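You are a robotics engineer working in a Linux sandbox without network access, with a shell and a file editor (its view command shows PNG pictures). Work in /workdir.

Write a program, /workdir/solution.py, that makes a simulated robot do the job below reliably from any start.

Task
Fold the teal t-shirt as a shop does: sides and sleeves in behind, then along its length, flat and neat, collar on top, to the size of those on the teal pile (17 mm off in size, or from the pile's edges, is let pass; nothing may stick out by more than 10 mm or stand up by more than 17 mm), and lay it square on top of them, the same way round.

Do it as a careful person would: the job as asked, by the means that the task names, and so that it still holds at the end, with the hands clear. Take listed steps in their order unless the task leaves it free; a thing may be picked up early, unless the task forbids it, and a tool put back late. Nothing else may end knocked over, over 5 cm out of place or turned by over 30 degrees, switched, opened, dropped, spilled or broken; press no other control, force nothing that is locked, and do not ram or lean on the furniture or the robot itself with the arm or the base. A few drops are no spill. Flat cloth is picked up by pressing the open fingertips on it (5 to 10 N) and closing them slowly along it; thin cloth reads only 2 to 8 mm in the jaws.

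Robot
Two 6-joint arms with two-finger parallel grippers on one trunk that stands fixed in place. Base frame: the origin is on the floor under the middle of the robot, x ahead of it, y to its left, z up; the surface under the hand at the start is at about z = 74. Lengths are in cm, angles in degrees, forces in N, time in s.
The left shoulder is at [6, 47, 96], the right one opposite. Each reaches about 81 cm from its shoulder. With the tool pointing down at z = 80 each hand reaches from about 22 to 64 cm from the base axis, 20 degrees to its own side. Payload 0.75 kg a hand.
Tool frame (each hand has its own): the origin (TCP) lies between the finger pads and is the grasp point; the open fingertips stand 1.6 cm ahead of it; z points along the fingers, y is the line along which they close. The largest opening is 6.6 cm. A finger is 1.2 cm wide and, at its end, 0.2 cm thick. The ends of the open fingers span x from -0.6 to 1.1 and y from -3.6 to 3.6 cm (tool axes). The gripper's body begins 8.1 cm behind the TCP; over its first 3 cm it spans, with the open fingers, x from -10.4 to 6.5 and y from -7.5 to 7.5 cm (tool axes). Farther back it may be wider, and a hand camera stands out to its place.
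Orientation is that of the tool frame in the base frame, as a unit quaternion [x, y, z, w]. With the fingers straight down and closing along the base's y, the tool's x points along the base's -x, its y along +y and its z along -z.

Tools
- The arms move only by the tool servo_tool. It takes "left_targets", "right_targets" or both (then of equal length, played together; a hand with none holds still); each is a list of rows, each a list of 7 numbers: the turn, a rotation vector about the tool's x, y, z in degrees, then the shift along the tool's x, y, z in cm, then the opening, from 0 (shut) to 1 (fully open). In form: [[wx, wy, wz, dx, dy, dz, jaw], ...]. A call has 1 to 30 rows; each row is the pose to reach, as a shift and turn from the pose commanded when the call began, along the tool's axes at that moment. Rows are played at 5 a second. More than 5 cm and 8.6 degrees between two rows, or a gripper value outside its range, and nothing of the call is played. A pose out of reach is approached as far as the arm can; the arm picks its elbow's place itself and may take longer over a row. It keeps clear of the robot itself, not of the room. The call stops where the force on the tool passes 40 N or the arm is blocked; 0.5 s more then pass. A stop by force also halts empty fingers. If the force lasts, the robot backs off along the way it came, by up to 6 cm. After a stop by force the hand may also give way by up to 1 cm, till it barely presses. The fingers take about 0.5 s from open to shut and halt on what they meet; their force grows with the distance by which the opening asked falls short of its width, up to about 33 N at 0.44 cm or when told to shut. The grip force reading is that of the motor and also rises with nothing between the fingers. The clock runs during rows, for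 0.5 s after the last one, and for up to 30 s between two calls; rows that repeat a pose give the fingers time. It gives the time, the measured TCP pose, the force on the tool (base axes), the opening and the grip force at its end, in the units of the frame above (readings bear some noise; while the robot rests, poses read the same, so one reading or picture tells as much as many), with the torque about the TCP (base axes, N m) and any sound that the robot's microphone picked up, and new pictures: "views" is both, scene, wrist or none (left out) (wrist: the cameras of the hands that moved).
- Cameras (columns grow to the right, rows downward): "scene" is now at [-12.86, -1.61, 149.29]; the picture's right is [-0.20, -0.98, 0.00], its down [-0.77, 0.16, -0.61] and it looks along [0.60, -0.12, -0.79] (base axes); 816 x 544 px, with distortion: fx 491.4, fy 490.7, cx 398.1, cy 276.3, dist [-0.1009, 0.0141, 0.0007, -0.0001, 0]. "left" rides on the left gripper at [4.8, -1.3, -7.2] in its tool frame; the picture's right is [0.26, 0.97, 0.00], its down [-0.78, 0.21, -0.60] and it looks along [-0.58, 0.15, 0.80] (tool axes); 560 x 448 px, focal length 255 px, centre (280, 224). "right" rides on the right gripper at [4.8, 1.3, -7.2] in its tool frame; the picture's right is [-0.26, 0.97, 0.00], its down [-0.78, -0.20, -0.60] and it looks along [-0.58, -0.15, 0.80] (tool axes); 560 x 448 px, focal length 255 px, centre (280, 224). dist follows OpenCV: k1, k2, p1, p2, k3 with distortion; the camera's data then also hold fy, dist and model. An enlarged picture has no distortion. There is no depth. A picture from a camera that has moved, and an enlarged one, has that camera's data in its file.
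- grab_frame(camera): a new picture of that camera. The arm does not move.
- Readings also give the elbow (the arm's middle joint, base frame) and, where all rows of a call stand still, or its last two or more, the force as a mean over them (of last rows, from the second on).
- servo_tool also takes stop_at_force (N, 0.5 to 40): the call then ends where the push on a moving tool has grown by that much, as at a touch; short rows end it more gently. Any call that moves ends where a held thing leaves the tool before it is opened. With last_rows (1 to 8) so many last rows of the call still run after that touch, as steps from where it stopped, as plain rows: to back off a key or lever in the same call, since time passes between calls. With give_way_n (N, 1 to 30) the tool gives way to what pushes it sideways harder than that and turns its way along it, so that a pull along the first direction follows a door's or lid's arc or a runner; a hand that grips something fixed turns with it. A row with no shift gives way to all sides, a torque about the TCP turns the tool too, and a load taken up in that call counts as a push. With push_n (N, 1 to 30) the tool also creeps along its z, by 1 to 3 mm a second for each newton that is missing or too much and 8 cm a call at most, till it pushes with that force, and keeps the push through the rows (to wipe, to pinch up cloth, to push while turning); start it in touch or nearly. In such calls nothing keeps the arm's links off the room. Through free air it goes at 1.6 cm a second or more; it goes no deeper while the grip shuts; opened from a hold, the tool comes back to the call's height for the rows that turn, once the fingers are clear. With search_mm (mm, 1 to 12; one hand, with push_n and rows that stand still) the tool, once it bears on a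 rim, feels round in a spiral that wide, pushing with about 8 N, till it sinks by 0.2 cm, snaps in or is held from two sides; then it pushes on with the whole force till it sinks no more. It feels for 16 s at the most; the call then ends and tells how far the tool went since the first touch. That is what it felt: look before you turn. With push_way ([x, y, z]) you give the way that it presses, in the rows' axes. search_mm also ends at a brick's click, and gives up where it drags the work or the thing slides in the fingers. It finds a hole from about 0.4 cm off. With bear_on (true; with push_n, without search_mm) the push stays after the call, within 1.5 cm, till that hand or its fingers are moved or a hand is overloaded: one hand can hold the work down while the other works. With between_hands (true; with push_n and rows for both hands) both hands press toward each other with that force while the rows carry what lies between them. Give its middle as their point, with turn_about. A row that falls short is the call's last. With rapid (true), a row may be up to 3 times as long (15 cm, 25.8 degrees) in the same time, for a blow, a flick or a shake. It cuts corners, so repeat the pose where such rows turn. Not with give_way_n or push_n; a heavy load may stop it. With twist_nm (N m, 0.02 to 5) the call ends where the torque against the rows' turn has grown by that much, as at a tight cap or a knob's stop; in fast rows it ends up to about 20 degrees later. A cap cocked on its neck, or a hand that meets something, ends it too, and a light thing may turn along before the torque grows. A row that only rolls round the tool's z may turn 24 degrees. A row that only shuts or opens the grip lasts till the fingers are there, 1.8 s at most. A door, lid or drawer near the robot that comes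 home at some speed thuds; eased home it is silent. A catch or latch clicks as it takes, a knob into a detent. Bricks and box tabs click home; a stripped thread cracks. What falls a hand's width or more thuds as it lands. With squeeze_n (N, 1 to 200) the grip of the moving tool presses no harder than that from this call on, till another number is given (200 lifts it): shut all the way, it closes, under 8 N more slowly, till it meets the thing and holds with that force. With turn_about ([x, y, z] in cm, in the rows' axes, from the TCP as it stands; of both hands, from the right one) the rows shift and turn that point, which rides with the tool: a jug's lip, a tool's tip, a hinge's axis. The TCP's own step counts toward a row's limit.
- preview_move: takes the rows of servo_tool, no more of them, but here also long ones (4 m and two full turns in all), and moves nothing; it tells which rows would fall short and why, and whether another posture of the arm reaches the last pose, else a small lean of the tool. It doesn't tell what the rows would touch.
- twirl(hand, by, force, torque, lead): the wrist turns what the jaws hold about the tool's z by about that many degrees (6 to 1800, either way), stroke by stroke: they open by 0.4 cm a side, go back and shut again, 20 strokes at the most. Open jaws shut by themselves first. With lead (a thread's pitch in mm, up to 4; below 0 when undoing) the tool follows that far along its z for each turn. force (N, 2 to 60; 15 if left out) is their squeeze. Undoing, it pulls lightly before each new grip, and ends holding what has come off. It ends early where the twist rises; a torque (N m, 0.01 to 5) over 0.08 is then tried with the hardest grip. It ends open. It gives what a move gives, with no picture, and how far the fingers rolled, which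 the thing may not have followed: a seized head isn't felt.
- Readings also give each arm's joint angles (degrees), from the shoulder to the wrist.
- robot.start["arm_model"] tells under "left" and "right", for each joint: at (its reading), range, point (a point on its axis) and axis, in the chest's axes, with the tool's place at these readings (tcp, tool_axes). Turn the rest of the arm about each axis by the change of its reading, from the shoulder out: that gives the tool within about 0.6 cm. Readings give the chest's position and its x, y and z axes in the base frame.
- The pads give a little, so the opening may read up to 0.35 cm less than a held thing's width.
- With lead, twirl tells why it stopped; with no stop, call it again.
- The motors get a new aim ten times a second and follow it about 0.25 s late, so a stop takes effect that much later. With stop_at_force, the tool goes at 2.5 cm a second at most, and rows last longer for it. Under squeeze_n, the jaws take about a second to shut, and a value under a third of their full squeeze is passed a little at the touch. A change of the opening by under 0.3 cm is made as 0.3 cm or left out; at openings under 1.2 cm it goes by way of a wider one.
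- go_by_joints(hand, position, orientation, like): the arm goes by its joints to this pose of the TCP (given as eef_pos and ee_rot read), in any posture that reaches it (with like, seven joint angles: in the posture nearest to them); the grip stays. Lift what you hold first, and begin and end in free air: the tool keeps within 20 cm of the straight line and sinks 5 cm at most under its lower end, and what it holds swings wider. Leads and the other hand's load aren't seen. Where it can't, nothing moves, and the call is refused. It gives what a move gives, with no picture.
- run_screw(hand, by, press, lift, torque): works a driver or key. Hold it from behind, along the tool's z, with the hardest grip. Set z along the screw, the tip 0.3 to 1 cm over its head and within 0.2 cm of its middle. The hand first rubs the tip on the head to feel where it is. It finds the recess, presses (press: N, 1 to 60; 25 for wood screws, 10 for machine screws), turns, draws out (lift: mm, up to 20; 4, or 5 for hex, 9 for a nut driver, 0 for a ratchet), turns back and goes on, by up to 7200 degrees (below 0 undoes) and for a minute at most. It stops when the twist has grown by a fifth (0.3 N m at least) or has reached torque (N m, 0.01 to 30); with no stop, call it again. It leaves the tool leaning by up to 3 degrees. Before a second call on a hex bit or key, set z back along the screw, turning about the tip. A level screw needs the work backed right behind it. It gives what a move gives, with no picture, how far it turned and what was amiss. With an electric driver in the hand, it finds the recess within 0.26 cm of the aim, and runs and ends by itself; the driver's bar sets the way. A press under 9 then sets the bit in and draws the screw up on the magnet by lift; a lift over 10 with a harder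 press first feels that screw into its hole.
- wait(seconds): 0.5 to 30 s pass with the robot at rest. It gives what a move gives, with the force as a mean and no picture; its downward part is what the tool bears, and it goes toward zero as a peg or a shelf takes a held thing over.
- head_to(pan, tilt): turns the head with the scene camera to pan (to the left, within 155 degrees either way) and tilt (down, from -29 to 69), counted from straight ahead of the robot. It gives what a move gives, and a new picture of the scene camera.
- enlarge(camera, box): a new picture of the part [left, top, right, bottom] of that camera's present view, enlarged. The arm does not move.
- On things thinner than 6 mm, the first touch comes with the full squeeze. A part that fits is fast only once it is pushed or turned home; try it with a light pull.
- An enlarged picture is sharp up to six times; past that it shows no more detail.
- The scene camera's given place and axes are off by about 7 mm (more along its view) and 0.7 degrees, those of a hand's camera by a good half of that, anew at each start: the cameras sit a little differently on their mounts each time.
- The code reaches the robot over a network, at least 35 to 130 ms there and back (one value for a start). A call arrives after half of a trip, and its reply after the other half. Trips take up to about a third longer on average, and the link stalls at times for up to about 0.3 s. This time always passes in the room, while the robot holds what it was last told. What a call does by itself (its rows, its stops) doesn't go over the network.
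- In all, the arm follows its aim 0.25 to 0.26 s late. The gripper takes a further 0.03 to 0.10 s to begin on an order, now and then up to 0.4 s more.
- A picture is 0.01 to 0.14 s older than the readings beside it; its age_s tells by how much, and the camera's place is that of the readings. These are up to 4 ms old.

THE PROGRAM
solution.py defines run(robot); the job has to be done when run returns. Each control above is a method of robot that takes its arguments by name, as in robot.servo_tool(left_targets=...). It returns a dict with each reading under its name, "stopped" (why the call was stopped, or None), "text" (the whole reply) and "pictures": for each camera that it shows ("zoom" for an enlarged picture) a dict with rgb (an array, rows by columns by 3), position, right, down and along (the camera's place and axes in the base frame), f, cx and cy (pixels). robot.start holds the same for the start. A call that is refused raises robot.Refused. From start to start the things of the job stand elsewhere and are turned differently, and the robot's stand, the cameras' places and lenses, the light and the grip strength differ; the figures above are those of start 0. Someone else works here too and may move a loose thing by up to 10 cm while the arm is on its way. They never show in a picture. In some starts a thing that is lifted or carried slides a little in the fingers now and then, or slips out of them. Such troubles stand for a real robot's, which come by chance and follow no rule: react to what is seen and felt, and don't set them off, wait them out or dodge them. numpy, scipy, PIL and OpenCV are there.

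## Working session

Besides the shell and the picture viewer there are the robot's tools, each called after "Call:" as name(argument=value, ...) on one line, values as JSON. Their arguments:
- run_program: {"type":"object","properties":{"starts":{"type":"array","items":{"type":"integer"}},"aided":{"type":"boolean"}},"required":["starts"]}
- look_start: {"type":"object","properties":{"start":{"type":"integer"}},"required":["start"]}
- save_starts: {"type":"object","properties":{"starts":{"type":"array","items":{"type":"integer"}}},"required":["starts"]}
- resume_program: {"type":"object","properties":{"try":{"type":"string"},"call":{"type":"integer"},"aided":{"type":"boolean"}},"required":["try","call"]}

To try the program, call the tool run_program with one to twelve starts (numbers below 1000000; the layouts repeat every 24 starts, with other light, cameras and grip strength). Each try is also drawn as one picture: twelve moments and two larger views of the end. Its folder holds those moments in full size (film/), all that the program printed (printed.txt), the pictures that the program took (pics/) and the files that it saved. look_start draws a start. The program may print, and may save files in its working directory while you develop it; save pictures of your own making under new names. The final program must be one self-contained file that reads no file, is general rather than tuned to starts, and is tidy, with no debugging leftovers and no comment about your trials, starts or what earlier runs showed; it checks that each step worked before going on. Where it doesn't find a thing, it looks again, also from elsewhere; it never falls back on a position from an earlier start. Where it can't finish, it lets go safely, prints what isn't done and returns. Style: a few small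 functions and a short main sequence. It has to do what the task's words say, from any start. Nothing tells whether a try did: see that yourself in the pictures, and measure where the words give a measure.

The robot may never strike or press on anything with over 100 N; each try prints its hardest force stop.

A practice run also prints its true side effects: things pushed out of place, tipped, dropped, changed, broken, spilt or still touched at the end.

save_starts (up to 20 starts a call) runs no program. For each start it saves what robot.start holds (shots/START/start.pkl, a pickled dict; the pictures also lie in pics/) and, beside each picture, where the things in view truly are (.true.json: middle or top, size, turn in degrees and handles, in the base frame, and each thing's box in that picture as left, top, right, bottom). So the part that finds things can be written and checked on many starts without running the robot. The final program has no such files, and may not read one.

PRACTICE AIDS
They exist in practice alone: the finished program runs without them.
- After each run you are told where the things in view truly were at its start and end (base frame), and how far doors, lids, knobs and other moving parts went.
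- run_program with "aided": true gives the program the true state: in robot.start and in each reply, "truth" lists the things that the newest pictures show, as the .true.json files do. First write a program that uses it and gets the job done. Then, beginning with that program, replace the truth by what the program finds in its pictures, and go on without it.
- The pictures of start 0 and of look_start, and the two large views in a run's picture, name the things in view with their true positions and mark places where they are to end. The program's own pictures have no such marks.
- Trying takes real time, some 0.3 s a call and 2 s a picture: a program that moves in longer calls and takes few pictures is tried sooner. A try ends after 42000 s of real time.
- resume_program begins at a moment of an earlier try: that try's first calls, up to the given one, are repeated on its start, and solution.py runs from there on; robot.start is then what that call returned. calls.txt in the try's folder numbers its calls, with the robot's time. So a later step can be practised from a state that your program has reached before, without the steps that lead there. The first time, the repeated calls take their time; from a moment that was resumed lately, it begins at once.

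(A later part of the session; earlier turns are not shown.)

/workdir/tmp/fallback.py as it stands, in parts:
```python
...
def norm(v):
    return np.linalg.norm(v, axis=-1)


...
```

```bash
cd /workdir; sed -n 420,760p dev/main.py
```

```text
HALF = np.array([(0, -1.0), (2.8, -0.7), (5, 0), (6, -1.1), (14, -3.7), (20, -7.2), (25.2, -10.6), (19.8, -19.3),
                 (16.4, -17.7), (16.3, -43.5), (0, -43.5)])
WIDTH, LENGTH, PILE, LADEN = 18.6, 22.4, 4.2, 9.4


def along(half, step=0.5):
    """Evenly spaced points round a shape given by its right half, and its outward normals there."""
    polygon, points, normals = np.vstack([half, half[-2:0:-1] * [-1, 1]]), [], []
    for a, b in zip(polygon, np.roll(polygon, -1, 0)):
        count = max(1, int(norm(b - a) / step))
        points.extend(a + (b - a) * (np.arange(count)[:, None] + 0.5) / count)
        normals.extend([way(angle(b - a) + 90)] * count)
    return np.array(points), np.array(normals)


EDGE, NORMALS = along(HALF)
YOKE = (EDGE[:, 1] > -9) & (EDGE[:, 0] > -8) & (EDGE[:, 0] < 14)
SLEEVE = (EDGE[:, 1] > -19.4) & (EDGE[:, 0] > 16.5) & (NORMALS[:, 0] > 0)
CORNER = norm(EDGE - HALF[-2]) < 10


class Frame:
    """Places on a flat thing: across it to the right, and along it toward its collar."""

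    def __init__(self, origin, heading):
        self.origin, self.heading = np.array(origin, float), heading
        self.axes = np.array([way(heading - 90), way(heading)])

    def __call__(self, *place):
        return self.origin + np.squeeze(place) @ self.axes

    def local(self, xy):
        return (xy - self.origin) @ self.axes.T


def edge_distance(outline):
    """Distance from the outline, negative inside, as a function of places on the table."""
    mask = np.uint8(filled(outline))
    field = (cv2.distanceTransform(1 - mask, cv2.DIST_L2, 5) - cv2.distanceTransform(mask, cv2.DIST_L2, 5)) / SCALE
    return lambda xy: map_coordinates(field, np.moveaxis(to_map(xy), -1, 0)[::-1], order=1, mode="nearest")


def refit(outline, frame, points, normals):
    """The frame moved so that these points of the shape lie on the outline, and which of them then do."""
    distance = edge_distance(outline)

    def gaps(frame):
        place, out = frame(points), 0.5 * normals @ frame.axes
        return np.where(distance(place + out) - distance(place - out) > 0.6, distance(place), 9)

    for slack in (2.5, 1.5, 1.0):
        near = points[np.abs(gaps(frame)) < slack]
        if len(near) > 5:
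            start = np.array([*frame.origin, frame.heading])
            best = least_squares(lambda v: np.append(distance(Frame(v[:2], v[2])(near)), 0.1 * (v - start)), start,
                                 loss="soft_l1", f_scale=0.3, diff_step=1e-3).x
            frame = Frame(best[:2], best[2])
    return frame, np.abs(gaps(frame)) < 0.9


def match(outline, part, guess, shift, spin):
    """The frame near the guess in which this part of the shirt's edge follows the outline, and the share that does."""
    points, normals, distance = EDGE[part], NORMALS[part], edge_distance(outline)
    anchor = points[norm(points - points.mean(0)).argmin()]
    away = norm(outline[::4] - guess(anchor))
    places, best = outline[::4][away < max(shift, away.min() + 1)], (np.inf,)
    for heading in guess.heading + np.arange(-spin, spin + 1, 3):
        frame = Frame((0, 0), heading)
        cost = sum(np.minimum(abs(distance(places[:, None] + frame(points - depth * normals - anchor)) + depth), 1.2)
                   for depth in (0, 1.2)).mean(1)
        if cost.min() < best[0]:
            best = cost.min(), Frame(places[cost.argmin()] - frame(anchor), heading)
    frame, on_edge = refit(outline, best[1], points, normals)
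    return frame, on_edge.mean()


def seams(view):
    """How much darker than its surroundings each pixel is."""
    grey = np.log(view[..., 1:].mean(2).astype(np.float32) + 5)
    return cv2.GaussianBlur(grey, (0, 0), 4) - cv2.GaussianBlur(grey, (0, 0), 1.2)


def neckline(view, frame):
    """How clearly the deep neckline of the front shows."""
    t = np.linspace(-0.95, 0.95, 40)
    arc, dark = np.stack([6 * np.sin(t), -1.2 - 5.8 * np.cos(t)], -1), seams(view)
    return max(np.median(map_coordinates(dark, to_map(frame(arc + [a, b])).T[::-1], order=1))
               for a in np.arange(-0.8, 0.9, 0.2) for b in np.arange(-1, 1.1, 0.1))


def rim(local, across):
    """How far a shape reaches forward at these places across it."""
    return np.array([max(local[abs(local[:, 0] - u) < 0.3, 1], default=0) for u in across])


def rectangle(outline, heading=None):
    """The middle of a folded shirt, headed as near to the heading as it lies, or else toward its collar's notch."""
    middle, _, side = cv2.minAreaRect(np.float32(outline))
    if heading is not None:
        return Frame(middle, heading + wrap(side - heading, 90))

    def notch(frame):
        ends = rim(frame.local(outline), np.arange(-7, 7.1, 0.5))
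        return min(ends[:9].max(), ends[-9:].max()) - ends[10:19].min()
    return max((Frame(middle, wrap(side + 90 * k)) for k in range(4)), key=notch)


class FlatShirt:
    """How the yoke, the far sleeve and the far hem corner of a spread shirt lie."""

    def __init__(self, view, outline):
        whole, _ = match(outline, YOKE | SLEEVE, Frame((43, 41), 84), 16, 24)
        self.top, top = match(outline, YOKE, whole, 4, 9)
        self.low, low = match(outline, CORNER, whole, 16, 39)
        self.sleeve, sleeve = match(outline, SLEEVE, self.top, 7, 21)
        corner = self.top.local(self.low(HALF[-2]))
        self.outline, self.face_up = outline, neckline(view, self.top) > 0.026
        self.spread = top > 0.72 and low > 0.72 and norm(corner - HALF[-2]) < 15 and corner[1] < -35.5
        self.neat = (min(top, low, sleeve) > 0.8 and abs(self.low.heading - self.top.heading) < 11
                     and area(outline) > 1070 and self.top.local(outline)[:, 0].min() > -12.5)
        log("flat", self.top.origin, np.array([self.top.heading, self.low.heading, self.sleeve.heading, top, low, sleeve]), corner - HALF[-2], "face %.3f" % neckline(view, self.top), "umin %.1f" % self.top.local(outline)[:, 0].min(), self.spread, self.neat)


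def breadth(local, side, rows):
    """How far a shape reaches out to one side at these places along it."""
    return rim(local[:, ::-1] * [1, side], rows)


class Strip:
    """The shirt with both sides folded in: its frame, which begins at the collar, and its size."""

    def __init__(self, outline, heading):
        frame = Frame(outline.mean(0), heading)
        for _ in range(2):
            local = frame.local(outline)
            rows = np.arange(local[:, 1].min() + 3.5, local[:, 1].max() - 4)
            (b, near), (c, far) = (np.polyfit(rows, side * breadth(local, side, rows), 1) for side in (-1, 1))
            frame = Frame(frame((near + far) / 2, 0), frame.heading - np.degrees(np.arctan((b + c) / 2)))
        self.frame = Frame(frame(0, frame.local(outline)[:, 1].max()), frame.heading)
        self.local = local = self.frame.local(outline)
        self.width, self.length = far - near, np.median(rim(-local, np.arange(-6, 7)))
        bulge = abs(local[:, 0]) - self.width / 2 - 0.7 * ((local[:, 0] > 0) & (local[:, 1] > -10))
        self.neat = 17 < self.width < 20.2 and self.length > 41.3 and bulge.max() < 1.6
        log("strip", self.frame.origin, np.array([self.frame.heading, self.length, self.width, bulge.max()]), self.neat, breadth(local, -1, -np.arange(3, 43, 3)).round(1), breadth(local, 1, -np.arange(3, 43, 3)).round(1))

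    def collar_end(self):
        """Points on the outline of the collar end, and their outward normals."""
        points = self.local[::5]
        normals = (np.roll(points, -2, 0) - np.roll(points, 2, 0))[:, ::-1] * [1, -1]
        normals *= np.sign(np.sum(normals * (points - points.mean(0)))) / (norm(normals)[:, None] + 1e-9)
        return points[points[:, 1] > -11], normals[points[:, 1] > -11]


# ------------------------------------------------------------------- scene

class Scene:
    """The arms, the camera, and the shirt and the pile as they were last seen."""

    def __init__(self, robot, arms):
        self.arms, self.eye, self.height = arms, Eye(robot), PILE
        self.eye.calibrate(arms)
        for view in self.eye.views():
            found = sorted(pieces(teal(view))[:2], key=squareness)
            if len(found) == 2:
                self.shirt, self.pile_outline = found
                self.pile = self.home = rectangle(self.eye.raised(self.pile_outline, PILE / 2))
                dump("start", view, found, self.eye.error, self.eye.scene["position"], self.eye.reply.get("truth"), robot.start.get("truth"))
                log("home", self.home.origin, self.home.heading, self.eye.error)
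                return
        raise Trouble("the shirt and the pile cannot be told apart")

    def spot_pile(self, mask, guess, square):
        """Takes note of the pile if it shows whole near the guess."""
        for seen in outlines(mask, 360):
            outline = self.eye.raised(seen, self.height / 2)
            frame = rectangle(outline, guess.heading)
            log("  pile?", frame.origin, np.array([frame.heading, area(outline), squareness(outline)]))
            if area(outline) < 370 + 35 * self.height and squareness(outline) > square:
                if norm(frame.origin - guess.origin) < 15:
                    self.pile, self.pile_outline = frame, seen
                    return True
        return False

    def find_pile(self, guess):
        for view in self.eye.views():
            mask = teal(view)
            if self.spot_pile(mask, guess, 0.8) or self.spot_pile(mask & ~filled(self.shirt, 0.8), guess, 0.75):
                return self.pile
        raise Trouble("the pile cannot be made out")

    def look(self, height=0.3):
        """The outline of the shirt beside the pile. The pile's place follows where someone else puts it."""
        for self.view in self.eye.views():
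            mask, was = teal(self.view), self.pile
            if not self.arms.holds("right") and self.spot_pile(mask, was, 0.87) and was is self.home:
                self.home = self.pile
            if norm(self.pile.origin - was.origin) > 1.5: log("PILE MOVED", self.pile.origin - was.origin)  # dev
            mask &= ~filled(self.pile_outline, 0.7)
            mask &= ~filled(self.pile_outline, 3) | (cv2.morphologyEx(np.uint8(mask), cv2.MORPH_OPEN, np.ones((18, 18))) > 0)
            for self.shirt in outlines(mask)[:1]:
                note(self)  # dev
                return self.eye.raised(self.shirt, height)
        raise Trouble("the shirt cannot be seen")

    def look_at_both(self):
        """The outline of the pile together with the shirt that lies on it."""
        for self.view in self.eye.views():
            for self.shirt in sorted(outlines(teal(self.view), 300), key=lambda o: norm(o - self.pile.origin).min())[:1]:
                note(self)  # dev
                return self.eye.raised(self.shirt, 0.6)
        raise Trouble("the shirt cannot be seen")

    def take(self, grip, spots, **options):
        """Grips the shirt at each hand's (place, direction); after a miss, deeper and more firmly."""
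        for force in (7, 9.5, 12):
            grip(spots, force, **options)
            spots = {h: (xy + unit(self.shirt.mean(0) - xy), closing)
                     for h, (xy, closing) in spots.items() if not self.arms.holds(h)}
            if not spots:
                return
            log("MISS", list(spots))
            self.arms.move({h: [self.arms.shifted(h, by * UP, 0.7) for by in (0, 6)] for h in spots})
        raise Trouble("the fingers miss the cloth")


# -------------------------------------------------------------------- pile

ASIDE, STATION = Frame((42, -21), -90), Frame((38.8, -9.2), -90)


def pushing_pose(xy, toward, facing):
    """The right hand's waypoint for a push low on the pile: both fingertips square to it, the wrist well behind."""
    best = np.clip(3 * (xy[0] - 27) / max(way(toward)[0], 0.1), 0, 18)
    lean, roll = (a.ravel() for a in np.meshgrid(np.arange(-36, 37, 2), np.arange(-24, 25)))
    wrist = xy + (HAND + TIP) * np.sin(np.radians(np.c_[-lean, roll * way(lean)[0]])) @ [way(toward), way(toward + 90)]
    short = np.maximum(norm(wrist - SHOULDER["right"][:2]) - REACH + 0.4, 0)
    k = np.argmin(abs(lean - best) + 3 * abs(roll) + 100 * short)
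    R = tilted(tilted(tool(toward + facing), toward + 180, lean[k]), toward + 90, roll[k])
    return at(xy, 0.5 + 2.8 * abs(R[2, 1]) + 0.6 * abs(R[2, 0])), R, 0.85


def pushed(middle, heading, push, t, back=0.0):
    """The pile's middle (a complex number) and heading part way through a push, and the place of the fingertips."""
    side, ahead, slip, curve = push
    depth = np.where(side % 180, WIDTH, LENGTH) / 2 + 0.5
    half_way, now = (np.exp(1j * np.radians(heading + side + k * t * ahead * curve)) for k in (0.5, 1))
    middle = middle + t * ahead * (1 - 1j * slip) * half_way
    return middle, heading + t * ahead * curve, middle - now * (depth + back + 1j * (1.6 * curve - depth * slip))


def plan_push(pile, goal, weight, limit, tall):
    """The first of the fewest pushes that bring the pile to the goal, with the fingertips to the right of the limit.

    A degree counts as that weight in centimetres. The hand must not have to lean over a tall pile."""
    pushes = np.array([(side, ahead, slip, curve) for side in (0, 90, 180, 270)
                       for ahead in (1.5, 2.7, 4, 5.5, 7, 9, 11, 14, 18, 23) for slip in (-0.15, 0, 0.15)
                       for curve in (-2.7, -1.4, -0.6, 0, 0.6, 1.4, 2.7) if slip * curve > -0.3]).T
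    middle, heading, first = np.array([complex(*pile.origin)]), np.array([pile.heading]), None
    best = norm(pile.origin - goal.origin) + abs(pile.heading - goal.heading) * weight - 0.3, None
    lowest = min(-38, pile.origin[1] - 1, goal.origin[1] - 1)
    for count in range(4):
        fine = True
        for t, back in ((0, 3), (0.5, 0), (1, 0)):
            there, turned, tips = pushed(middle[:, None], heading[:, None], pushes, t, back)
            cos, sin = abs(np.cos(np.radians(turned))), abs(np.sin(np.radians(turned)))
            out = (tips - complex(*SHOULDER["right"][:2])) * np.exp(-1j * np.radians(turned + pushes[0]))
            over = 3 if tall and not back else 10
            wrist = out - np.clip(out.real, -over, 11) - 1j * np.clip(out.imag, -4.5, 4.5)
            fine &= (abs(wrist) < REACH - 0.4) & (tips.real > 26) & (tips.imag < limit)
            if t:
                fine &= ((there.real - 11.4 * cos - 9.4 * sin > 23) & (there.imag > lowest)
                         & (there.imag + 11.4 * sin + 9.4 * cos < limit + 4))
        origin, choice = np.nonzero(fine)
        middle, heading, first = there[fine], turned[fine], choice if first is None else first[origin]
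        cost = abs(middle - complex(*goal.origin)) + abs(heading - goal.heading) * weight + 0.9 * count
        order = np.argsort(cost)[:6000]
        cells = np.round(np.c_[middle.real / 3, middle.imag / 3, heading / 12][order])
        keep = order[np.sort(np.unique(cells, axis=0, return_index=True)[1])[:250]]
        if len(keep) and cost[keep[0]] < best[0]:
            best = cost[keep[0]], pushes[:, first[keep[0]]]
        middle, heading, first = middle[keep], heading[keep], first[keep]
    return best[1]


def push_pile(arms, pile, push):
    """Makes the push with the right hand's open fingers, and tells where the pile should then lie."""
    stages = [pushed(complex(*pile.origin), pile.heading, push, t, back)
              for t, back in ((0, 3.5), (0, 1.2), *((t, 0) for t in np.linspace(0, 1, 6)), (1, 2.5))]
    tips = [(np.array([tip.real, tip.imag]), heading + push[0]) for _, heading, tip in stages]
    facing = 180 * (abs(wrap(tips[5][1] - bearing("right", tips[5][0]))) > 90)
    path = [pushing_pose(xy, toward, facing) for xy, toward in tips]
    p, R, jaw = path[0]
    arms.move({"right": [(p + 16 * UP, R, jaw), (p + 7 * UP, R, jaw)]}, step=FAST)
    arms.move({"right": path[:2]}, step=3)
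    lag = np.clip(arms.pose("right")[0] - path[1][0], -1, 1)
    arms.move({"right": [(p - lag, R, jaw) for p, R, jaw in path[2:-1]]}, step=3)
    log("push end", arms.pose("right")[0] - path[-2][0], Rotation.from_matrix(arms.pose("right")[1] @ path[-2][1].T).as_rotvec(degrees=True))
    arms.move({"right": path[-1:]})
    arms.park("right")
    return Frame((stages[-1][0].real, stages[-1][0].imag), stages[-1][1])


def slide_pile(scene, goal, cm, degrees, limit):
    """Pushes the pile to within so much of the goal if pushes can; tells how many times that much it is then off."""
    pile = scene.find_pile(scene.pile)
    for left in range(12, -1, -1):
        off = max(norm(pile.origin - goal.origin) / cm, abs(pile.heading - goal.heading) / degrees)
        push = plan_push(pile, goal, cm / degrees, limit, scene.height > PILE) if off > 1 and left else None
        log("pile", pile.origin, round(pile.heading, 1), "off %.2f" % off, push)
        if push is None:
            return off
        scene.pile = push_pile(scene.arms, pile, push)
        log("expect", scene.pile.origin, round(scene.pile.heading, 1))
        pile = scene.find_pile(scene.pile)


# --------------------------------------------------------------- spreading

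def end_of(outline, hand, score):
    """A spot for a pinch across that end of the cloth which scores highest of those in the hand's reach."""
    within = (norm(outline - SHOULDER[hand][:2]) < 72) & (outline[:, 0] > 25.5)
    end = outline[np.where(within, score, -np.inf).argmax()]
    into = inward(outline, end)
    return np.maximum(end + 2.6 * into, [26.5, -np.inf]), angle(into) + 90


def drag(arms, start, end):
    """Lets the shirt hang from the left hand over the start and lays it out from there to the end."""
    top = at(start, 54), tool(bearing("left", start), 45), 0
    low = end - 8 * unit(np.subtract(end, start))
    arms.carry({"left": [arms.shifted("left", 12 * UP), top, top]})
    arms.carry({"left": [(at(low, 6), tool(bearing("left", low), 10), 0), (at(end, 2.5), tool(bearing("left", end)), 0)]})


def lay(arms, top, end, height, span, drop):
    """Lets the shirt hang between both hands and lays it down toward the robot, its other face up.

    Top and end are the right hand's x and y, and the direction to the left hand."""
    top, end, was = np.array(top, float), np.array(end, float), angle(arms.place("left") - arms.place("right"))
    log("span", span, norm(arms.place("left") - arms.place("right")))
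```

```bash
cd /workdir; sed -n 760,1060p dev/main.py; echo ------; cat dev/aids.txt; echo -----; cat dev/variants.txt; echo ----; cat dev/t_push.txt; echo ----; cat dev/build.py
```

```text
    def pose(hand, t, z):
        *right, line = top + t * (end - top)
        xy = right + span * way(line) * (hand == "left")
        return at(xy, z), arms.upright(hand, xy, wrap(line - was), line + 90, 18), 0

    up = {h: [arms.shifted(h, 10 * UP)] + 2 * [pose(h, 0, height)] for h in SIDE}
    down = {h: [pose(h, 0.04, height - drop), pose(h, 0.86, 4.5), pose(h, 1, 1.5)] for h in SIDE}
    arms.carry(up)
    arms.carry(down, 3.6)


def make_room(scene):
    """Draws the shirt out on the left of the table and slides the pile aside; returns the shirt's free end."""
    arms = scene.arms
    if scene.height > PILE:
        scene.take(arms.pinch, {"left": (scene.pile(-2, -7), 0)}, floor=PILE + 0.6)
        scene.height = PILE
    else:
        outline = scene.look()
        scene.take(arms.pinch, {"left": end_of(outline, "left", -norm(outline - SHOULDER["left"][:2]))})
    drag(arms, (62, 50), (31, 10))
    arms.release("left")
    scene.look()
    need(slide_pile(scene, ASIDE, 3.3, 12, 7) < 1.8, "the pile does not go aside")
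    outline = scene.look()
    return end_of(outline, "left", norm(outline - [31, 10]))


def spread(scene):
    """Stretches the shirt from a sleeve to the opposite hem corner, then lays it flat by its far side."""
    arms = scene.arms
    if scene.height > PILE or scene.pile is scene.home or norm(scene.pile.origin - ASIDE.origin) > 6:
        spot = make_room(scene)
    else:
        outline = scene.look()
        spot = end_of(outline, "left", outline[:, 0] - 20 * (outline[:, 1] < 8))
    scene.take(arms.pinch, {"left": spot})
    drag(arms, (33, -3), (52, 50))
    outline = scene.look()
    scene.take(arms.pinch, {"right": end_of(outline, "right", norm(outline - [52, 50]))})
    lay(arms, (62, -1, 90), (29, 0, 86), 36, norm(arms.place("left") - arms.place("right")) + 2, 0)
    arms.release("left")
    yoke, share = match(scene.look(), YOKE | SLEEVE, Frame((50, 37), 41), 11, 12)
    log("diag", yoke.origin, yoke.heading, share)
    need(share > 0.7 and yoke.heading > 29, "the shirt does not open")
    scene.take(arms.pinch, {"left": (yoke(12, -4.8), yoke.heading - 90)})
    turn_over(arms)


def turn_over(arms):
    """Lays the shirt, which is held by a shoulder and a hem corner, on its other face."""
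    gap = norm(arms.place("left") - arms.place("right"))
    lay(arms, (65, -3, 73), (27.5, 2, 81), 42, min(max(gap + 1, 35), gap + 5), 3)
    arms.release(*SIDE)


# ----------------------------------------------------------------- folding

FOLD, HEM = 8.8, np.array([13.5, -41.6])


def fold_over(arms, goals, toward, lean, floor):
    """Carries what each hand holds over an arch to its (place, spin, height of the arch)."""
    paths = {h: [] for h in goals}
    for h, (goal, spin, arch) in goals.items():
        for degrees in (40, 90, 135, 180):
            t = (1 - way(degrees)[0]) / 2
            xy = arms.place(h) + (goal - arms.place(h)) * t
            height = max(2.5 * (degrees < 90), arch * way(degrees)[1] + (floor + 0.6) * t)
            paths[h].append((at(xy, height), arms.upright(h, xy, spin * t, toward, lean * t), 0))
    arms.carry(paths, 2.8)
    arms.settle(*goals)


def fold_first_side(scene, shirt):
    """Hangs the shirt by the line of its fold, so that the side falls in behind, and lays it face down."""
    arms, top, low = scene.arms, shirt.top, shirt.low
    scene.take(arms.gather, {"right": (low(HEM), low.heading - 90)})
    scene.take(arms.pinch, {"left": (top(8.9, -3.9), top.heading - 90)})
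    gap = norm(arms.place("left") - arms.place("right"))
    lay(arms, (65, -3, 72), (26, 1, 78.5), 41, np.clip(gap + 0.7, 38.4, 39), 5)
    skew = wrap(arms.closing["right"] - low.heading + 90)
    goal = arms.pose("right")[0][:2] + (2 * (HEM[0] - FOLD) + 1.4, 0)
    fold_over(arms, {"right": (goal, 2 * skew, 4.5)}, 0, 10, 0.6)
    arms.release(*SIDE, toward={"left": 180, "right": 0})


def fold_second_side(scene, shirt):
    """Folds the far hem corner and sleeve over a line that lies the pile's width from the first fold."""
    arms, low, sleeve = scene.arms, shirt.low, shirt.sleeve
    body, rows = Frame(shirt.top.origin, angle(shirt.top.origin - low(0, -43.5))), np.arange(-40, -7)
    first = np.polyfit(rows, -breadth(body.local(shirt.outline), -1, rows), 1)
    shoulder, hem = (body(max(np.polyval(first, v) + WIDTH - 0.3, least), v) for v, least in ((-8, 8.6), (-40, 7)))
    line = Frame(shoulder, angle(shoulder - hem))
    log("first fold", np.polyval(first, [-8, -40]), breadth(body.local(shirt.outline), -1, rows[::3]).round(1))
    cuff = sleeve(20.1, -13.5), sleeve.heading - 122
    if V["sleeve"] == 1: cuff = sleeve(20, -14), line.heading - 90  # dev
    scene.take(arms.gather, {"right": (low(HEM), low.heading - 90), "left": cuff})
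    goals = {}
    for h in SIDE:
        u, v = line.local(arms.place(h))
        spin = np.clip(2 * wrap(line.heading - 90 - arms.closing[h]), -90, 90)
        goals[h] = line(1 - u, v), spin, u + 1 if h == "right" else 4.5
        if V["sleeve"] == 1: goals[h] = line(1 - u, v), spin, u + 1  # dev
        if V["sleeve"] == 3 and h == "left": goals[h] = line(-0.5 - u, v + 1), spin, 5.5  # dev
    fold_over(arms, goals, line.heading + 90, 25, 1.0)
    arms.release(*SIDE, toward=dict.fromkeys(SIDE, line.heading + 90))
    return line.heading


def fold_sides(scene):
    """Folds both sides in behind, turning the shirt over where it lies the wrong way up or untidily."""
    folded = False
    for _ in range(6):
        outline = scene.look()
        shirt = FlatShirt(scene.view, outline)
        need(shirt.spread, "the shirt does not lie flat")
        if shirt.face_up:
            fold_first_side(scene, shirt)
        elif folded and shirt.neat:
            heading = fold_second_side(scene, shirt)
            strip = Strip(scene.look(0.6), heading)
            close_up(scene, strip.frame(0, -21), "strip", 1.35)  # dev
            need(strip.neat or V["lenient"], "the sides are not folded neatly")
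            return strip
        else:
            scene.take(scene.arms.pinch, {"right": (shirt.low(14.3, -41.5), shirt.low.heading - 90),
                                          "left": (shirt.top(12, -4.8), shirt.top.heading - 90)})
            turn_over(scene.arms)
        folded = shirt.face_up
    raise Trouble("the sides do not fold")


# ----------------------------------------------------------- onto the pile

OVERHANG = 37.4


def line_up(scene, strip):
    """Slides the strip under open fingertips into line with the station, and the pile up to its hem."""
    arms, start = scene.arms, strip.frame
    goal, poses, paths = Frame(STATION(0.3, -17 - strip.length), STATION.heading + 180), {}, {}
    spots = {"left": (0, -3.6), "right": (0, 5 - strip.length)}
    for h, spot in spots.items():
        R, _ = pinch_pose(h, max(start(spot), goal(spot), key=lambda xy: norm(xy - SHOULDER[h][:2])), start.heading - 90)
        poses[h] = at(start(spot), 0.25 + 1.1 * norm(R[:2, 2])), R, 0.5
    arms.press(poses, 7)
    for h, spot in spots.items():
        by = np.append(goal(spot) - start(spot), 0)
        lag = give(h, poses[h][0], 5 * unit(by)) + np.append(0.2 * SIDE[h] * way(goal.heading), 0)
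        R = turn(UP, goal.heading - start.heading) @ poses[h][1]
        paths[h] = [(arms.aim[h][0] + by + then, R, 0.5) for then in (lag, 2 * UP, 7 * UP)]
    arms.move({h: path[:1] for h, path in paths.items()}, step=2)
    arms.move({h: path[1:] for h, path in paths.items()})
    arms.park(*SIDE)
    strip = Strip(scene.look(0.6), goal.heading)
    need(strip.length > 40.5 and norm(strip.frame.origin - goal.origin) < 4, "the shirt does not slide")
    slide_pile(scene, ASIDE, 4, 12, -1)
    need(slide_pile(scene, STATION, 1.6, 4.5, 2) < 2.2, "the pile does not go up to the shirt")
    close_up(scene, scene.pile(0, -10), "station", 1.3)  # dev
    return strip


def take_edges(scene, frame, spots, leans, floor):
    """Gathers both side edges of the strip, each at its hand's (distance from the middle, place along it)."""
    spots = {h: (frame(SIDE[h] * (u - 2.7), v), frame.heading - 90 * SIDE[h]) for h, (u, v) in spots.items()}
    scene.take(scene.arms.gather, spots, tilt=-1, floor=floor, facing=-90, leans=leans)
    log("held at", {h: frame.local(scene.arms.pose(h)[0][:2]) for h in SIDE})


def draw_hem_onto_pile(scene, strip):
    """Draws the hem end so far onto the pile that the rest, folded over, will just cover it."""
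    arms, pile, frame, back = scene.arms, scene.pile, strip.frame, scene.pile.heading + 180
    edge = {h: np.median(breadth(strip.local, side, np.arange(2, 6) - strip.length)) for h, side in SIDE.items()}
    take_edges(scene, frame, {h: (edge[h], 2.6 - strip.length) for h in SIDE}, dict.fromkeys(SIDE, 16), 0)
    held, end = {h: arms.aim[h][1] for h in SIDE}, strip.length - OVERHANG - 2.6

    def paths(*stops):
        return {h: [(at(Frame(xy, heading)(side * (edge[h] - 1.9), 0), PILE + height),
                     tilted(turn(UP, wrap(heading - frame.heading)) @ held[h], heading - 90 * side, 10), 0)
                    for xy, heading, height in stops] for h, side in SIDE.items()}

    arms.carry(paths((frame(0, 0.6 - strip.length), frame.heading, 5), (pile(0, -11), back, 6),
                     (pile(0, end - 8), back, 4.5)), 2.6)
    tail, rows = Frame(pile.origin, back).local(scene.look_at_both()), np.arange(25, 34)
    off = np.median(breadth(tail, 1, rows) - breadth(tail, -1, rows)) / 2
    back += np.clip(np.degrees(off / (21 + end)), -6, 6)
    log("tail off", off)
    arms.carry(paths((pile(0, end - 4.5), back, 3.2), (pile(0, end), back, 1.6)), 2.2)
    arms.settle(*SIDE)
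    arms.release(*SIDE, toward={h: back - 90 * side for h, side in SIDE.items()})


def side_hold(out, side, pitch, roll):
    """A hand at the side edge of a strip: fingers pitched down and inward, and rolled as the held end turns over."""
    return tilted(tool(out - 90), out, 90 - pitch) @ turn(UP, -side * roll)


def fold_collar_over(scene, strip):
    """Takes both shoulders and folds the collar half over the hem half, face up."""
    arms, pile, back, half = scene.arms, scene.pile, scene.pile.heading + 180, strip.width / 2 - 0.15
    outline = scene.look_at_both()
    close_up(scene, pile(0, -12), "drawn", 1.3)  # dev
    local = Frame(pile.origin, back).local(outline)
    yoke, share = refit(outline, Frame(pile(0, -rim(local, np.arange(-7, 8)).max()), back), *strip.collar_end())
    log("yoke", pile.local(yoke.origin), yoke.heading - back, share.mean())
    need(share.mean() > 0.7 and norm(pile.local(yoke.origin) + [0, OVERHANG]) < 4.5, "the hem did not come onto the pile")
    depths, ends = np.arange(6.25, 9.1, 0.25), {"left": 13.2, "right": 12.5}
    far = {"left": [norm(pile(1.2 - half, ends["left"] - v) - SHOULDER["left"][:2]) > 74.4 for v in depths[:-1]],
           "right": [norm(yoke(-half, -v) - SHOULDER["right"][:2]) > 71.3 for v in depths[:-1]]}
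    depth = {h: depths[sum(far[h])] for h in SIDE}
    log("depth", depth)
    take_edges(scene, yoke, {h: (half, -depth[h]) for h in SIDE}, {"left": 0, "right": 26}, 0.2)

    def pose(h, ahead, height, inset, pitch, lean, roll):
        side = SIDE[h]
        R = tilted(side_hold(back - 90 * side, side, pitch + lean / 2 * (side > 0), roll), back, lean * (side < 0))
        return at(pile(side * (inset - half), ahead), PILE + height), R, 0

    def path(h):
        arch = [(OVERHANG - 13.6 - depth[h]) * way(degrees) for degrees in (25, 63, 94, 126)]
        end, short = ends[h] - depth[h], 11 * (h == "right")
        return [pose(h, -11.4 - arch[0][0], arch[0][1], 2.1, 78, 0, 20), pose(h, -11.4 - arch[1][0], arch[1][1], 1.7, 64, 0, 65),
                pose(h, -11.4 - arch[2][0], arch[2][1], 1.4, 58, 8, 100), pose(h, -11.4 - arch[3][0], arch[3][1], 1.2, 60, 20, 135),
                pose(h, end - 1.5, 5.8, 1.1, 64, 30, 170 - short), pose(h, end, 2.4, 1.1, 66, 34, 180 - short)]

    arms.carry({h: path(h) for h in SIDE}, 2.5)
    scene.height = LADEN
    arms.settle(*SIDE)
    arms.release(*SIDE, toward={h: back - 90 * side for h, side in SIDE.items()}, stroke=2.6)


def pat_fold(scene):
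    """Presses the corners of the fold flat."""
    arms, pile = scene.arms, scene.pile
    for u in (7, -7):
        R, _ = pinch_pose("right", pile(u, -9.3), pile.heading - 90)
        arms.press({"right": (at(pile(u, -9.3), PILE + 1.2), R, 0.4)}, 9)
        arms.move({"right": [arms.shifted("right", 6 * UP)]})
    arms.park("right")


def check_result(scene):
    """Makes sure that the shirt lies on the pile with nothing hanging out."""
    outline = scene.look_at_both()
    verdict(scene, outline)  # dev


# -------------------------------------------------------------------- main

ATTEMPTS, PATIENCE = 16, 900


def let_go(arms):
    """Puts down on the table whatever the hands still hold, and clears them away."""
    for hand, other, xy in (("right", "left", (38, 12)), ("left", "right", (42, 28))):
        if arms.holds(hand) and not arms.holds(other) and arms.aim[hand][0][2] > TABLE + 10:
            arms.move({hand: [(at(xy, 9), tool(bearing(hand, xy)), 0)]})
        if norm(arms.place(hand) - PARK[hand][:2]) > 5:
            arms.release(hand)


def fold_shirt(scene):
    """Tries from the start till the shirt lies folded on the pile; tells what kept it from that otherwise."""
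    for _ in range(ATTEMPTS):
        try:
            spread(scene)
            strip = line_up(scene, fold_sides(scene))
            draw_hem_onto_pile(scene, strip)
            fold_collar_over(scene, strip)
            check_result(scene)  # dev
            pat_fold(scene)
            return check_result(scene)
        except (Trouble, scene.arms.robot.Refused) as trouble:
            log("TROUBLE", trouble)
            let_go(scene.arms)
            undone = f"The shirt is not folded onto the pile: {trouble}."
        if scene.arms.reply["time"] > PATIENCE or overdue(scene):
            break
    return undone


def run(robot):
    arms = Arms(robot)
    try:
        arms.park(*SIDE)
        scene = Scene(robot, arms)
        undone = fold_shirt(scene)
        print(undone or "The shirt lies folded on the pile.")
        need(slide_pile(scene, scene.home, 2.8, 15, 20) < 1.7, "the pile is not back in its place")
        verdict(scene, scene.look_at_both())  # dev
    except (Trouble, robot.Refused) as trouble:
        let_go(arms)
        print(f"Not done: {trouble}.")
------
import os, pickle, time, inspect
START = int(os.getcwd().split('start')[-1].split('_')[0]) if 'start' in os.getcwd() else -1
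T0 = time.time(); LOG = open('log.txt', 'w'); N = [0]; NOW = [0]
np.set_printoptions(suppress=True, linewidth=200, precision=2)
def log(*a):
    if a and isinstance(a[0], str) and a[0] == 'move':
        arms = a[1]; r = arms.reply; s = f"  t={r['time']:.1f}"; NOW[0] = r['time']
        for h in a[2]:
            p, R = arms.pose(h); q, Q, j = arms.aim[h]
            s += f" | {h[0]} {np.round(q-[0,0,74],1)} e{np.round(p-q,1)} lean{np.degrees(np.arccos(np.clip(-Q[2,2],-1,1))):.0f} F{np.round(r[h+'_ft_force']).astype(int)} T{np.round(r[h+'_ft_torque'],2)} o{r[h+'_opening']:.2f} g{r[h+'_gripper_force']:.0f}"
        extra = [l for l in r['text'].split('\n') if not l.startswith(('time', 'left_', 'right_', 'chest', 'head', 'left joints', 'right joints'))]
        print(s, *extra, file=LOG, flush=True)
    else: print(f'[{time.time()-T0:.0f}|{NOW[0]:.0f}]', *a, file=LOG, flush=True)
def dump(tag, *a):
    N[0] += 1; name = f'{N[0]:02d}_{tag}'
    if isinstance(a[0], np.ndarray) and a[0].ndim == 3:
        cv2.imwrite(name + '.png', a[0][..., ::-1]); a = a[1:]
    pickle.dump(a, open(name + '.pkl', 'wb')); return name
def truth(rep, name='teal t-shirt'):
    ts = [t for t in rep.get('truth', []) if (t['name'] == name if name != 'folded' else name in t['name'])]
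    return max(ts, key=lambda t: t.get('centre', [0, 0, 0])[2]) if ts else None
def note(scene):
    tag = inspect.stack()[2].function; t = truth(scene.eye.reply)
    log('look', dump(tag, scene.view, scene.shirt, t, scene.pile.origin, scene.pile.heading, truth(scene.eye.reply, 'folded')), 'area', round(area(scene.shirt)), 'top_z', t and t['top_z'])
def close_up(scene, c, tag, r=1):
    p = scene.eye.picture([at(c + [a * r, b * r], z) for a in (-16, 16) for b in (-18, 18) for z in (0, 6)]); t = truth(scene.eye.reply); P = scene.pile; f = truth(scene.eye.reply, 'folded')
    name = dump('z_' + tag, p['rgb'], {k: v for k, v in p.items() if k != 'rgb'}, t, P.origin, P.heading, f)
    if f: log(name, 'true pile', f['centre'], f['yaw'] + 90, 'seen', P.origin, P.heading)
    if t and tag != 'strip': log(name, 'TRUE', t['top_z'], P.local(np.array(t['corners'])[:, :2]).round(1).tolist(), P.local(np.array(t['neck'][:2])), P.local(np.array(t['own_corners'])[:, :2]).round(1).tolist())
def verdict(scene, outline): close_up(scene, scene.pile.origin, 'laid', .9)
def overdue(scene): return time.time() - T0 > V['real']
exec(VARIANTS)
-----
V = dict(sleeve=(1, 2, 3)[START % 3], lenient=True, real=4500)
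log('variant', V)
----


def slabs(robot):
    t = [x for x in robot.grab_frame(camera='scene').get('truth', []) if 'folded' in x['name']]
    return np.array([[*x['centre'][:2], wrap(x['yaw'] + 90)] for x in sorted(t, key=lambda x: -x['centre'][2])])


def run(robot):
    arms = Arms(robot); arms.park(*SIDE); scene = Scene(robot, arms)
    find = scene.find_pile
    def find_pile(guess):
        try: return find(guess)
        finally:
            s = slabs(robot); log('SLABS', s.tolist(), 'seen', scene.pile.origin, round(scene.pile.heading, 1))
            dump('pile', scene.pile_outline, s, corrected(scene.eye.scene, scene.eye.error)['position'], arms.offset)
    scene.find_pile = find_pile
    try:
        outline = scene.look()
        scene.take(arms.pinch, {"left": end_of(outline, "left", -norm(outline - SHOULDER["left"][:2]))})
        drag(arms, (66, 45), (31, 28)); arms.release('left'); scene.look()
        for k in range(2):
            log('RES aside', slide_pile(scene, ASIDE, 3.3, 12, 7))
            close_up(scene, scene.pile.origin, 'aside', .9)
            slide_pile(scene, ASIDE, 4, 12, -1)
            log('RES station', slide_pile(scene, STATION, 1.6, 4.5, 2))
            close_up(scene, scene.pile.origin, 'station', .9)
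            log('RES home', slide_pile(scene, scene.home, 2.8, 15, 20))
        if START % 3 == 0:
            p = scene.pile; R, _ = pinch_pose('right', p.origin, p.heading)
            arms.press({'right': (at(p.origin, PILE + .3), R, .8)}, 12)
            arms.move({'right': [arms.shifted('right', np.array([0, -4., 0]))]}, step=2)
            arms.move({'right': [arms.shifted('right', 7 * UP)]}); arms.park('right'); log('TOPSLIDE'); scene.find_pile(p)
    except Trouble as t:
        log('TROUBLE', t); print(t)
----
import sys,re
s=open('/workdir/dev/main.py').read()
if sys.argv[1:]==['final']:
    out=[l for l in s.split('\n') if not l.strip().startswith(('log(','dump(')) and not l.endswith('# dev')]
    s='\n'.join(out).replace(' or overdue(scene)','').replace(' or V["lenient"]','')
else:
    a=open('/workdir/dev/aids.txt').read().replace('exec(VARIANTS)',open('/workdir/dev/variants.txt').read())
    s=s.replace('class Trouble(',a+'\n\nclass Trouble(',1)
open('/workdir/solution.py','w').write(s); compile(s,'s','exec')
```

```bash
cd /workdir; ls shots | tr '\n' ' '; ls runs | tail -30 | tr '\n' ' '; cat dev/pushsim.py | head -40; python3 - <<'E'
import json,glob,numpy as np
for s in range(24):
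    f=glob.glob(f'shots/{s}/pics/*scene*.true.json')
    if not f: continue
    t=json.load(open(f[0]))
    t=t if isinstance(t,list) else t.get('things',t)
    sh=[x for x in t if x['name']=='teal t-shirt'][0]; p=[x for x in t if 'folded' in x['name']][0]
    c=np.array(sh['corners'])[:,:2]
    print(s, np.round(c.mean(0)), np.round(p['centre'][:2]), round(p['yaw']+90), round(np.linalg.norm(c.mean(0)-p['centre'][:2])), round(np.linalg.norm(np.array(p['centre'][:2])-[6,-47])))
E
```

```text
0 1 10 11 12 13 14 15 16 17 18 19 2 20 21 22 23 24 25 26 27 3 4 48 49 5 6 7 8 9 021_start54 022_start54 023_start54 024_start54 025_start54 026_start54 027_start62 027_start63 027_start64 027_start65 027_start66 027_start67 027_start68 027_start69 027_start70 027_start71 027_start73 027_start74 028_start10 028_start13 028_start15 028_start19 028_start20 028_start21 028_start22 028_start23 028_start3 028_start6 028_start7 028_start9 import sys,os; os.chdir('/workdir/tmp'); sys.path.insert(0,'/workdir'); import solution as S; from solution import *
L="0 (39.9,-35.2,-13) 1 (39.6,-25.3,7) 2 (39.5,-22.3,-6) 3 (48.8,-43,-21) 4 (46.4,-31.4,1) 5 (41.8,-29.6,-23) 6 (56.6,-19.8,14) 7 (37,-35.1,3) 8 (40.5,-30.1,-18) 9 (43,-29.7,31) 10 (52.2,-20.1,-14) 11 (39.5,-34.3,26) 12 (49,-25.5,-12) 13 (55.5,-23.8,-12) 14 (44.9,-25.2,-14) 15 (54.7,-14.6,-28) 16 (40.8,-31.3,6) 17 (47.5,-25.6,-14) 18 (52.2,-17.7,-12) 19 (43.9,-29.7,-11) 20 (41,-39.8,1) 21 (42.4,-45.6,-28) 22 (52.6,-20.5,31) 23 (41.6,-23.8,-30)".split()
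rng=np.random.default_rng(int(sys.argv[1])); T=['']; N=np.zeros(3); K=[0]; S.log=lambda *a:0
class Sc:
    arms=None
    def find_pile(s,g): return g
def push(arms,pile,p):
    m,h,_=pushed(complex(*pile.origin),pile.heading,p,1); e=.35+.03*p[1]*(1+.5*abs(p[3])); N[K[0]]+=1
    F=Frame(np.array([m.real,m.imag])+rng.normal(0,e,2),h+rng.normal(0,1.2+2*e)); T[0]+=f' >({F.origin[0]:.0f},{F.origin[1]:.0f},{F.heading:.0f})'; return F
S.push_pile=push; ends=[]; offs=[]
for k,v in zip(L[::2],L[1::2]):
    v=eval(v); s=Sc(); s.pile=home=Frame(v[:2],v[2]); s.height=PILE; T[0]=f'{k} {v}'; K[0]=0
    a=slide_pile(s,ASIDE,3.3,12,7); T[0]+=f' [{a:.1f}];'; K[0]=1; slide_pile(s,ASIDE,4,12,-1); b=slide_pile(s,STATION,1.6,4.5,2); T[0]+=f' [{b:.1f}]|'; ends.append([*s.pile.origin,s.pile.heading]); s.height=LADEN; K[0]=2
    c=slide_pile(s,home,2.8,15,20); T[0]+=f' [{c:.1f}]'; offs.append((a,b,c))
    if len(sys.argv)>2 or max(a,b,c)>1.2: print(T[0])
print(N/24,np.min(ends,0),np.max(ends,0),np.max(offs,0))
0 [37. -1.] [ 40. -35.] -13 34 36
1 [39. -3.] [ 40. -25.] 7 22 40
2 [42. 14.] [ 40. -22.] -6 36 42
3 [46. -2.] [ 49. -43.] -21 41 43
4 [41. -2.] [ 46. -31.] 1 30 43
5 [50.  0.] [ 42. -30.] -23 31 40
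6 [46. 11.] [ 57. -20.] 14 33 57
7 [44. -9.] [ 37. -35.] 3 27 33
8 [45. -2.] [ 40. -30.] -18 28 38
9 [55.  7.] [ 43. -30.] 31 39 41
10 [47. 14.] [ 52. -20.] -14 35 53
11 [47. -7.] [ 40. -34.] 26 29 36
12 [43. -4.] [ 49. -26.] -12 22 48
13 [49.  7.] [ 56. -24.] -12 31 55
14 [42. -0.] [ 45. -25.] -14 25 45
15 [54.  7.] [ 55. -15.] -28 22 58
16 [41.  7.] [ 41. -31.] 6 39 38
17 [45. 13.] [ 48. -26.] -14 39 47
18 [45. 14.] [ 52. -18.] -12 32 55
19 [50.  7.] [ 44. -30.] -11 38 42
20 [ 45. -10.] [ 41. -40.] 1 30 36
21 [44. -2.] [ 42. -46.] -28 43 36
22 [38.  9.] [ 53. -20.] 31 32 54
23 [46.  8.] [ 42. -24.] -30 32 42
```

```bash
cd /workdir; for d in runs/028_*; do if grep -q TOPSLIDE $d/log.txt; then echo $d; grep -B9 -A3 TOPSLIDE $d/log.txt | cut -c1-170; fi; done
```

```text
runs/028_start15
[1380|298] pile [ 54.24 -14.56] -23.6 off 0.34 None
[1380|298] RES home 0.33633448282877604
  t=301.3 | r [ 54.2 -14.6  12.5] e[-0.1 -0.   0.4] lean3 F[-8 -6  0] T[-0.12  0.11 -0.04] o5.27 g0
  t=302.5 | r [ 54.2 -14.6   6.3] e[0.1 0.2 0.8] lean2 F[2 1 2] T[-0.12  0.1   0.02] o5.27 g0
  t=303.8 | r [ 54.2 -14.7   2.7] e[0.2 0.4 1.3] lean2 F[ 0 -1  7] T[-0.15  0.25  0.07] o5.29 g0
  t=304.6 | r [ 54.2 -14.7   2. ] e[0.2 0.4 1.8] lean2 F[-6 -5 11] T[-0.1   0.41  0.14] o5.29 g0
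  t=305.8 | r [ 54.2 -18.7   2. ] e[0.1 1.5 1.6] lean2 F[ 6  7 12] T[-0.04  0.37 -0.09] o5.29 g0
  t=306.9 | r [ 54.2 -18.7   9. ] e[-0.6 -0.1 -2. ] lean2 F[-1  0 -1] T[ 0.12 -0.15 -0.03] o5.27 g0
  t=309.4 | r [ 24. -64.  38.] e[-0.   0.2 -0.7] lean0 F[-2  2 -4] T[-0.07 -0.11 -0.01] o6.56 g0
[1405|309] TOPSLIDE
[1407|309]   pile? [44.7  34.14] [-50.05 460.16   0.73]
[1407|309]   pile? [ 53.58 -18.3 ] [-22.01 400.5    0.9 ]
[1409|309] SLABS [] seen [ 53.58 -18.3 ] -22.0
runs/028_start3
[1444|302] RES home 0.6065096537272133
  t=305.3 | r [ 47.2 -42.3  12.5] e[ 0.1 -0.1 -0.1] lean0 F[1 0 2] T[-0.05  0.1   0.03] o5.28 g0
  t=306.5 | r [ 47.2 -42.3   6.3] e[ 0.1 -0.1 -0.2] lean0 F[1 0 1] T[-0.01  0.12 -0.01] o5.28 g0
  t=307.5 | r [ 47.1 -42.2   4.2] e[ 0.1 -0.1 -0. ] lean0 F[2 0 3] T[-0.03  0.09 -0.03] o5.28 g0
  t=308.2 | r [ 47.1 -42.2   3.8] e[ 0.2 -0.1  0.1] lean0 F[0 0 6] T[-0.12  0.07 -0.01] o5.27 g0
  t=309.0 | r [ 47.1 -42.2   3.3] e[ 0.2 -0.1  0.4] lean0 F[-2 -2 11] T[-0.18  0.03 -0.08] o5.26 g0
  t=310.2 | r [ 47.1 -46.2   3.3] e[0.3 0.6 0.2] lean0 F[ 4  5 10] T[-0.14 -0.05  0.06] o5.25 g0
  t=311.1 | r [ 47.1 -46.2  10.3] e[-0.9  0.2 -2. ] lean0 F[ 0  0 -3] T[-0.02 -0.1   0.02] o5.28 g0
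  t=313.3 | r [ 24. -64.  38.] e[ 0.3  0.1 -1. ] lean0 F[ 0 -1 -3] T[-0.07 -0.1  -0.02] o6.58 g0
[1471|313] TOPSLIDE
[1472|313]   pile? [ 46.87 -45.77] [-32.25 410.35   0.9 ]
[1474|313] SLABS [] seen [ 46.87 -45.77] -32.2
runs/028_start6
[1326|271] RES home 0.2437317418963985
  t=274.9 | r [ 56.8 -20.4  12.5] e[-0.1 -0.2  0.3] lean0 F[-9 -5 -1] T[-0.1   0.07 -0.02] o5.28 g0
  t=276.2 | r [ 56.8 -20.4   6.3] e[0.2 0.1 0.7] lean0 F[2 0 2] T[-0.01  0.12 -0.03] o5.28 g0
  t=277.2 | r [ 56.6 -20.5   2.9] e[0.4 0.2 1.1] lean0 F[1 0 6] T[-0.04 -0.07 -0.05] o5.28 g0
  t=278.0 | r [ 56.6 -20.5   2.2] e[0.4 0.2 1.5] lean0 F[-3 -2  9] T[-0.21  0.32 -0.03] o5.32 g1
  t=278.7 | r [ 56.6 -20.5   1.7] e[0.4 0.2 1.8] lean0 F[ 0 -1 13] T[-0.17  0.52  0.  ] o5.36 g0
  t=279.9 | r [ 56.6 -24.5   1.7] e[0.2 1.9 1.8] lean0 F[ 5  9 16] T[-0.16  0.55 -0.12] o5.28 g0
  t=281.0 | r [ 56.6 -24.5   8.7] e[-0.8 -0.  -2.2] lean0 F[ 0  1 -2] T[ 0.04 -0.04 -0.02] o5.28 g0
  t=284.0 | r [ 24. -64.  38.] e[ 0.1 -0.2 -1. ] lean0 F[ 0  0 -2] T[-0.04 -0.07  0.03] o6.60 g0
[1353|284] TOPSLIDE
[1354|284]   pile? [46.17 34.94] [ 16.76 489.31   0.72]
[1354|284]   pile? [ 56.07 -23.94] [ 11.7  419.07   0.91]
[1356|284] SLABS [] seen [ 56.07 -23.94] 11.7
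runs/028_start9
[1408|292] RES home 0.20149704301493698
  t=294.7 | r [ 42.8 -29.9  12.5] e[ 0.  -0.   0.6] lean0 F[2 0 2] T[-0.08  0.06  0.  ] o5.27 g0
  t=295.9 | r [ 42.8 -29.9   6.3] e[0.2 0.  0.7] lean0 F[2 0 2] T[-0.11  0.1   0.01] o5.27 g0
  t=297.0 | r [ 42.6 -30.    3.3] e[0.3 0.2 0.8] lean0 F[1 0 3] T[-0.08  0.12  0.03] o5.29 g0
  t=297.8 | r [ 42.6 -30.    2.8] e[0.3 0.2 0.9] lean0 F[-1 -1  9] T[-0.18  0.26  0.02] o5.29 g0
  t=298.6 | r [ 42.6 -30.    2.5] e[0.4 0.3 1.1] lean0 F[-1 -2 13] T[-0.22  0.41  0.01] o5.31 g2
  t=299.9 | r [ 42.6 -34.    2.5] e[0.5 1.4 1.1] lean0 F[ 4  7 15] T[-0.18  0.48 -0.1 ] o5.25 g0
  t=300.9 | r [ 42.6 -34.    9.5] e[-0.8  0.3 -1.2] lean0 F[ 0 -1 -3] T[ 0.04 -0.1  -0.01] o5.27 g0
  t=302.8 | r [ 24. -64.  38.] e[-0.3 -0.  -0.7] lean0 F[-3  2 -4] T[-0.04 -0.09  0.  ] o6.57 g0
[1433|303] TOPSLIDE
[1434|303]   pile? [44.8 32. ] [ 38.94 405.06   0.74]
[1434|303]   pile? [ 42.55 -33.31] [ 29.84 400.79   0.92]
[1436|303] SLABS [] seen [ 42.55 -33.31] 29.8
```

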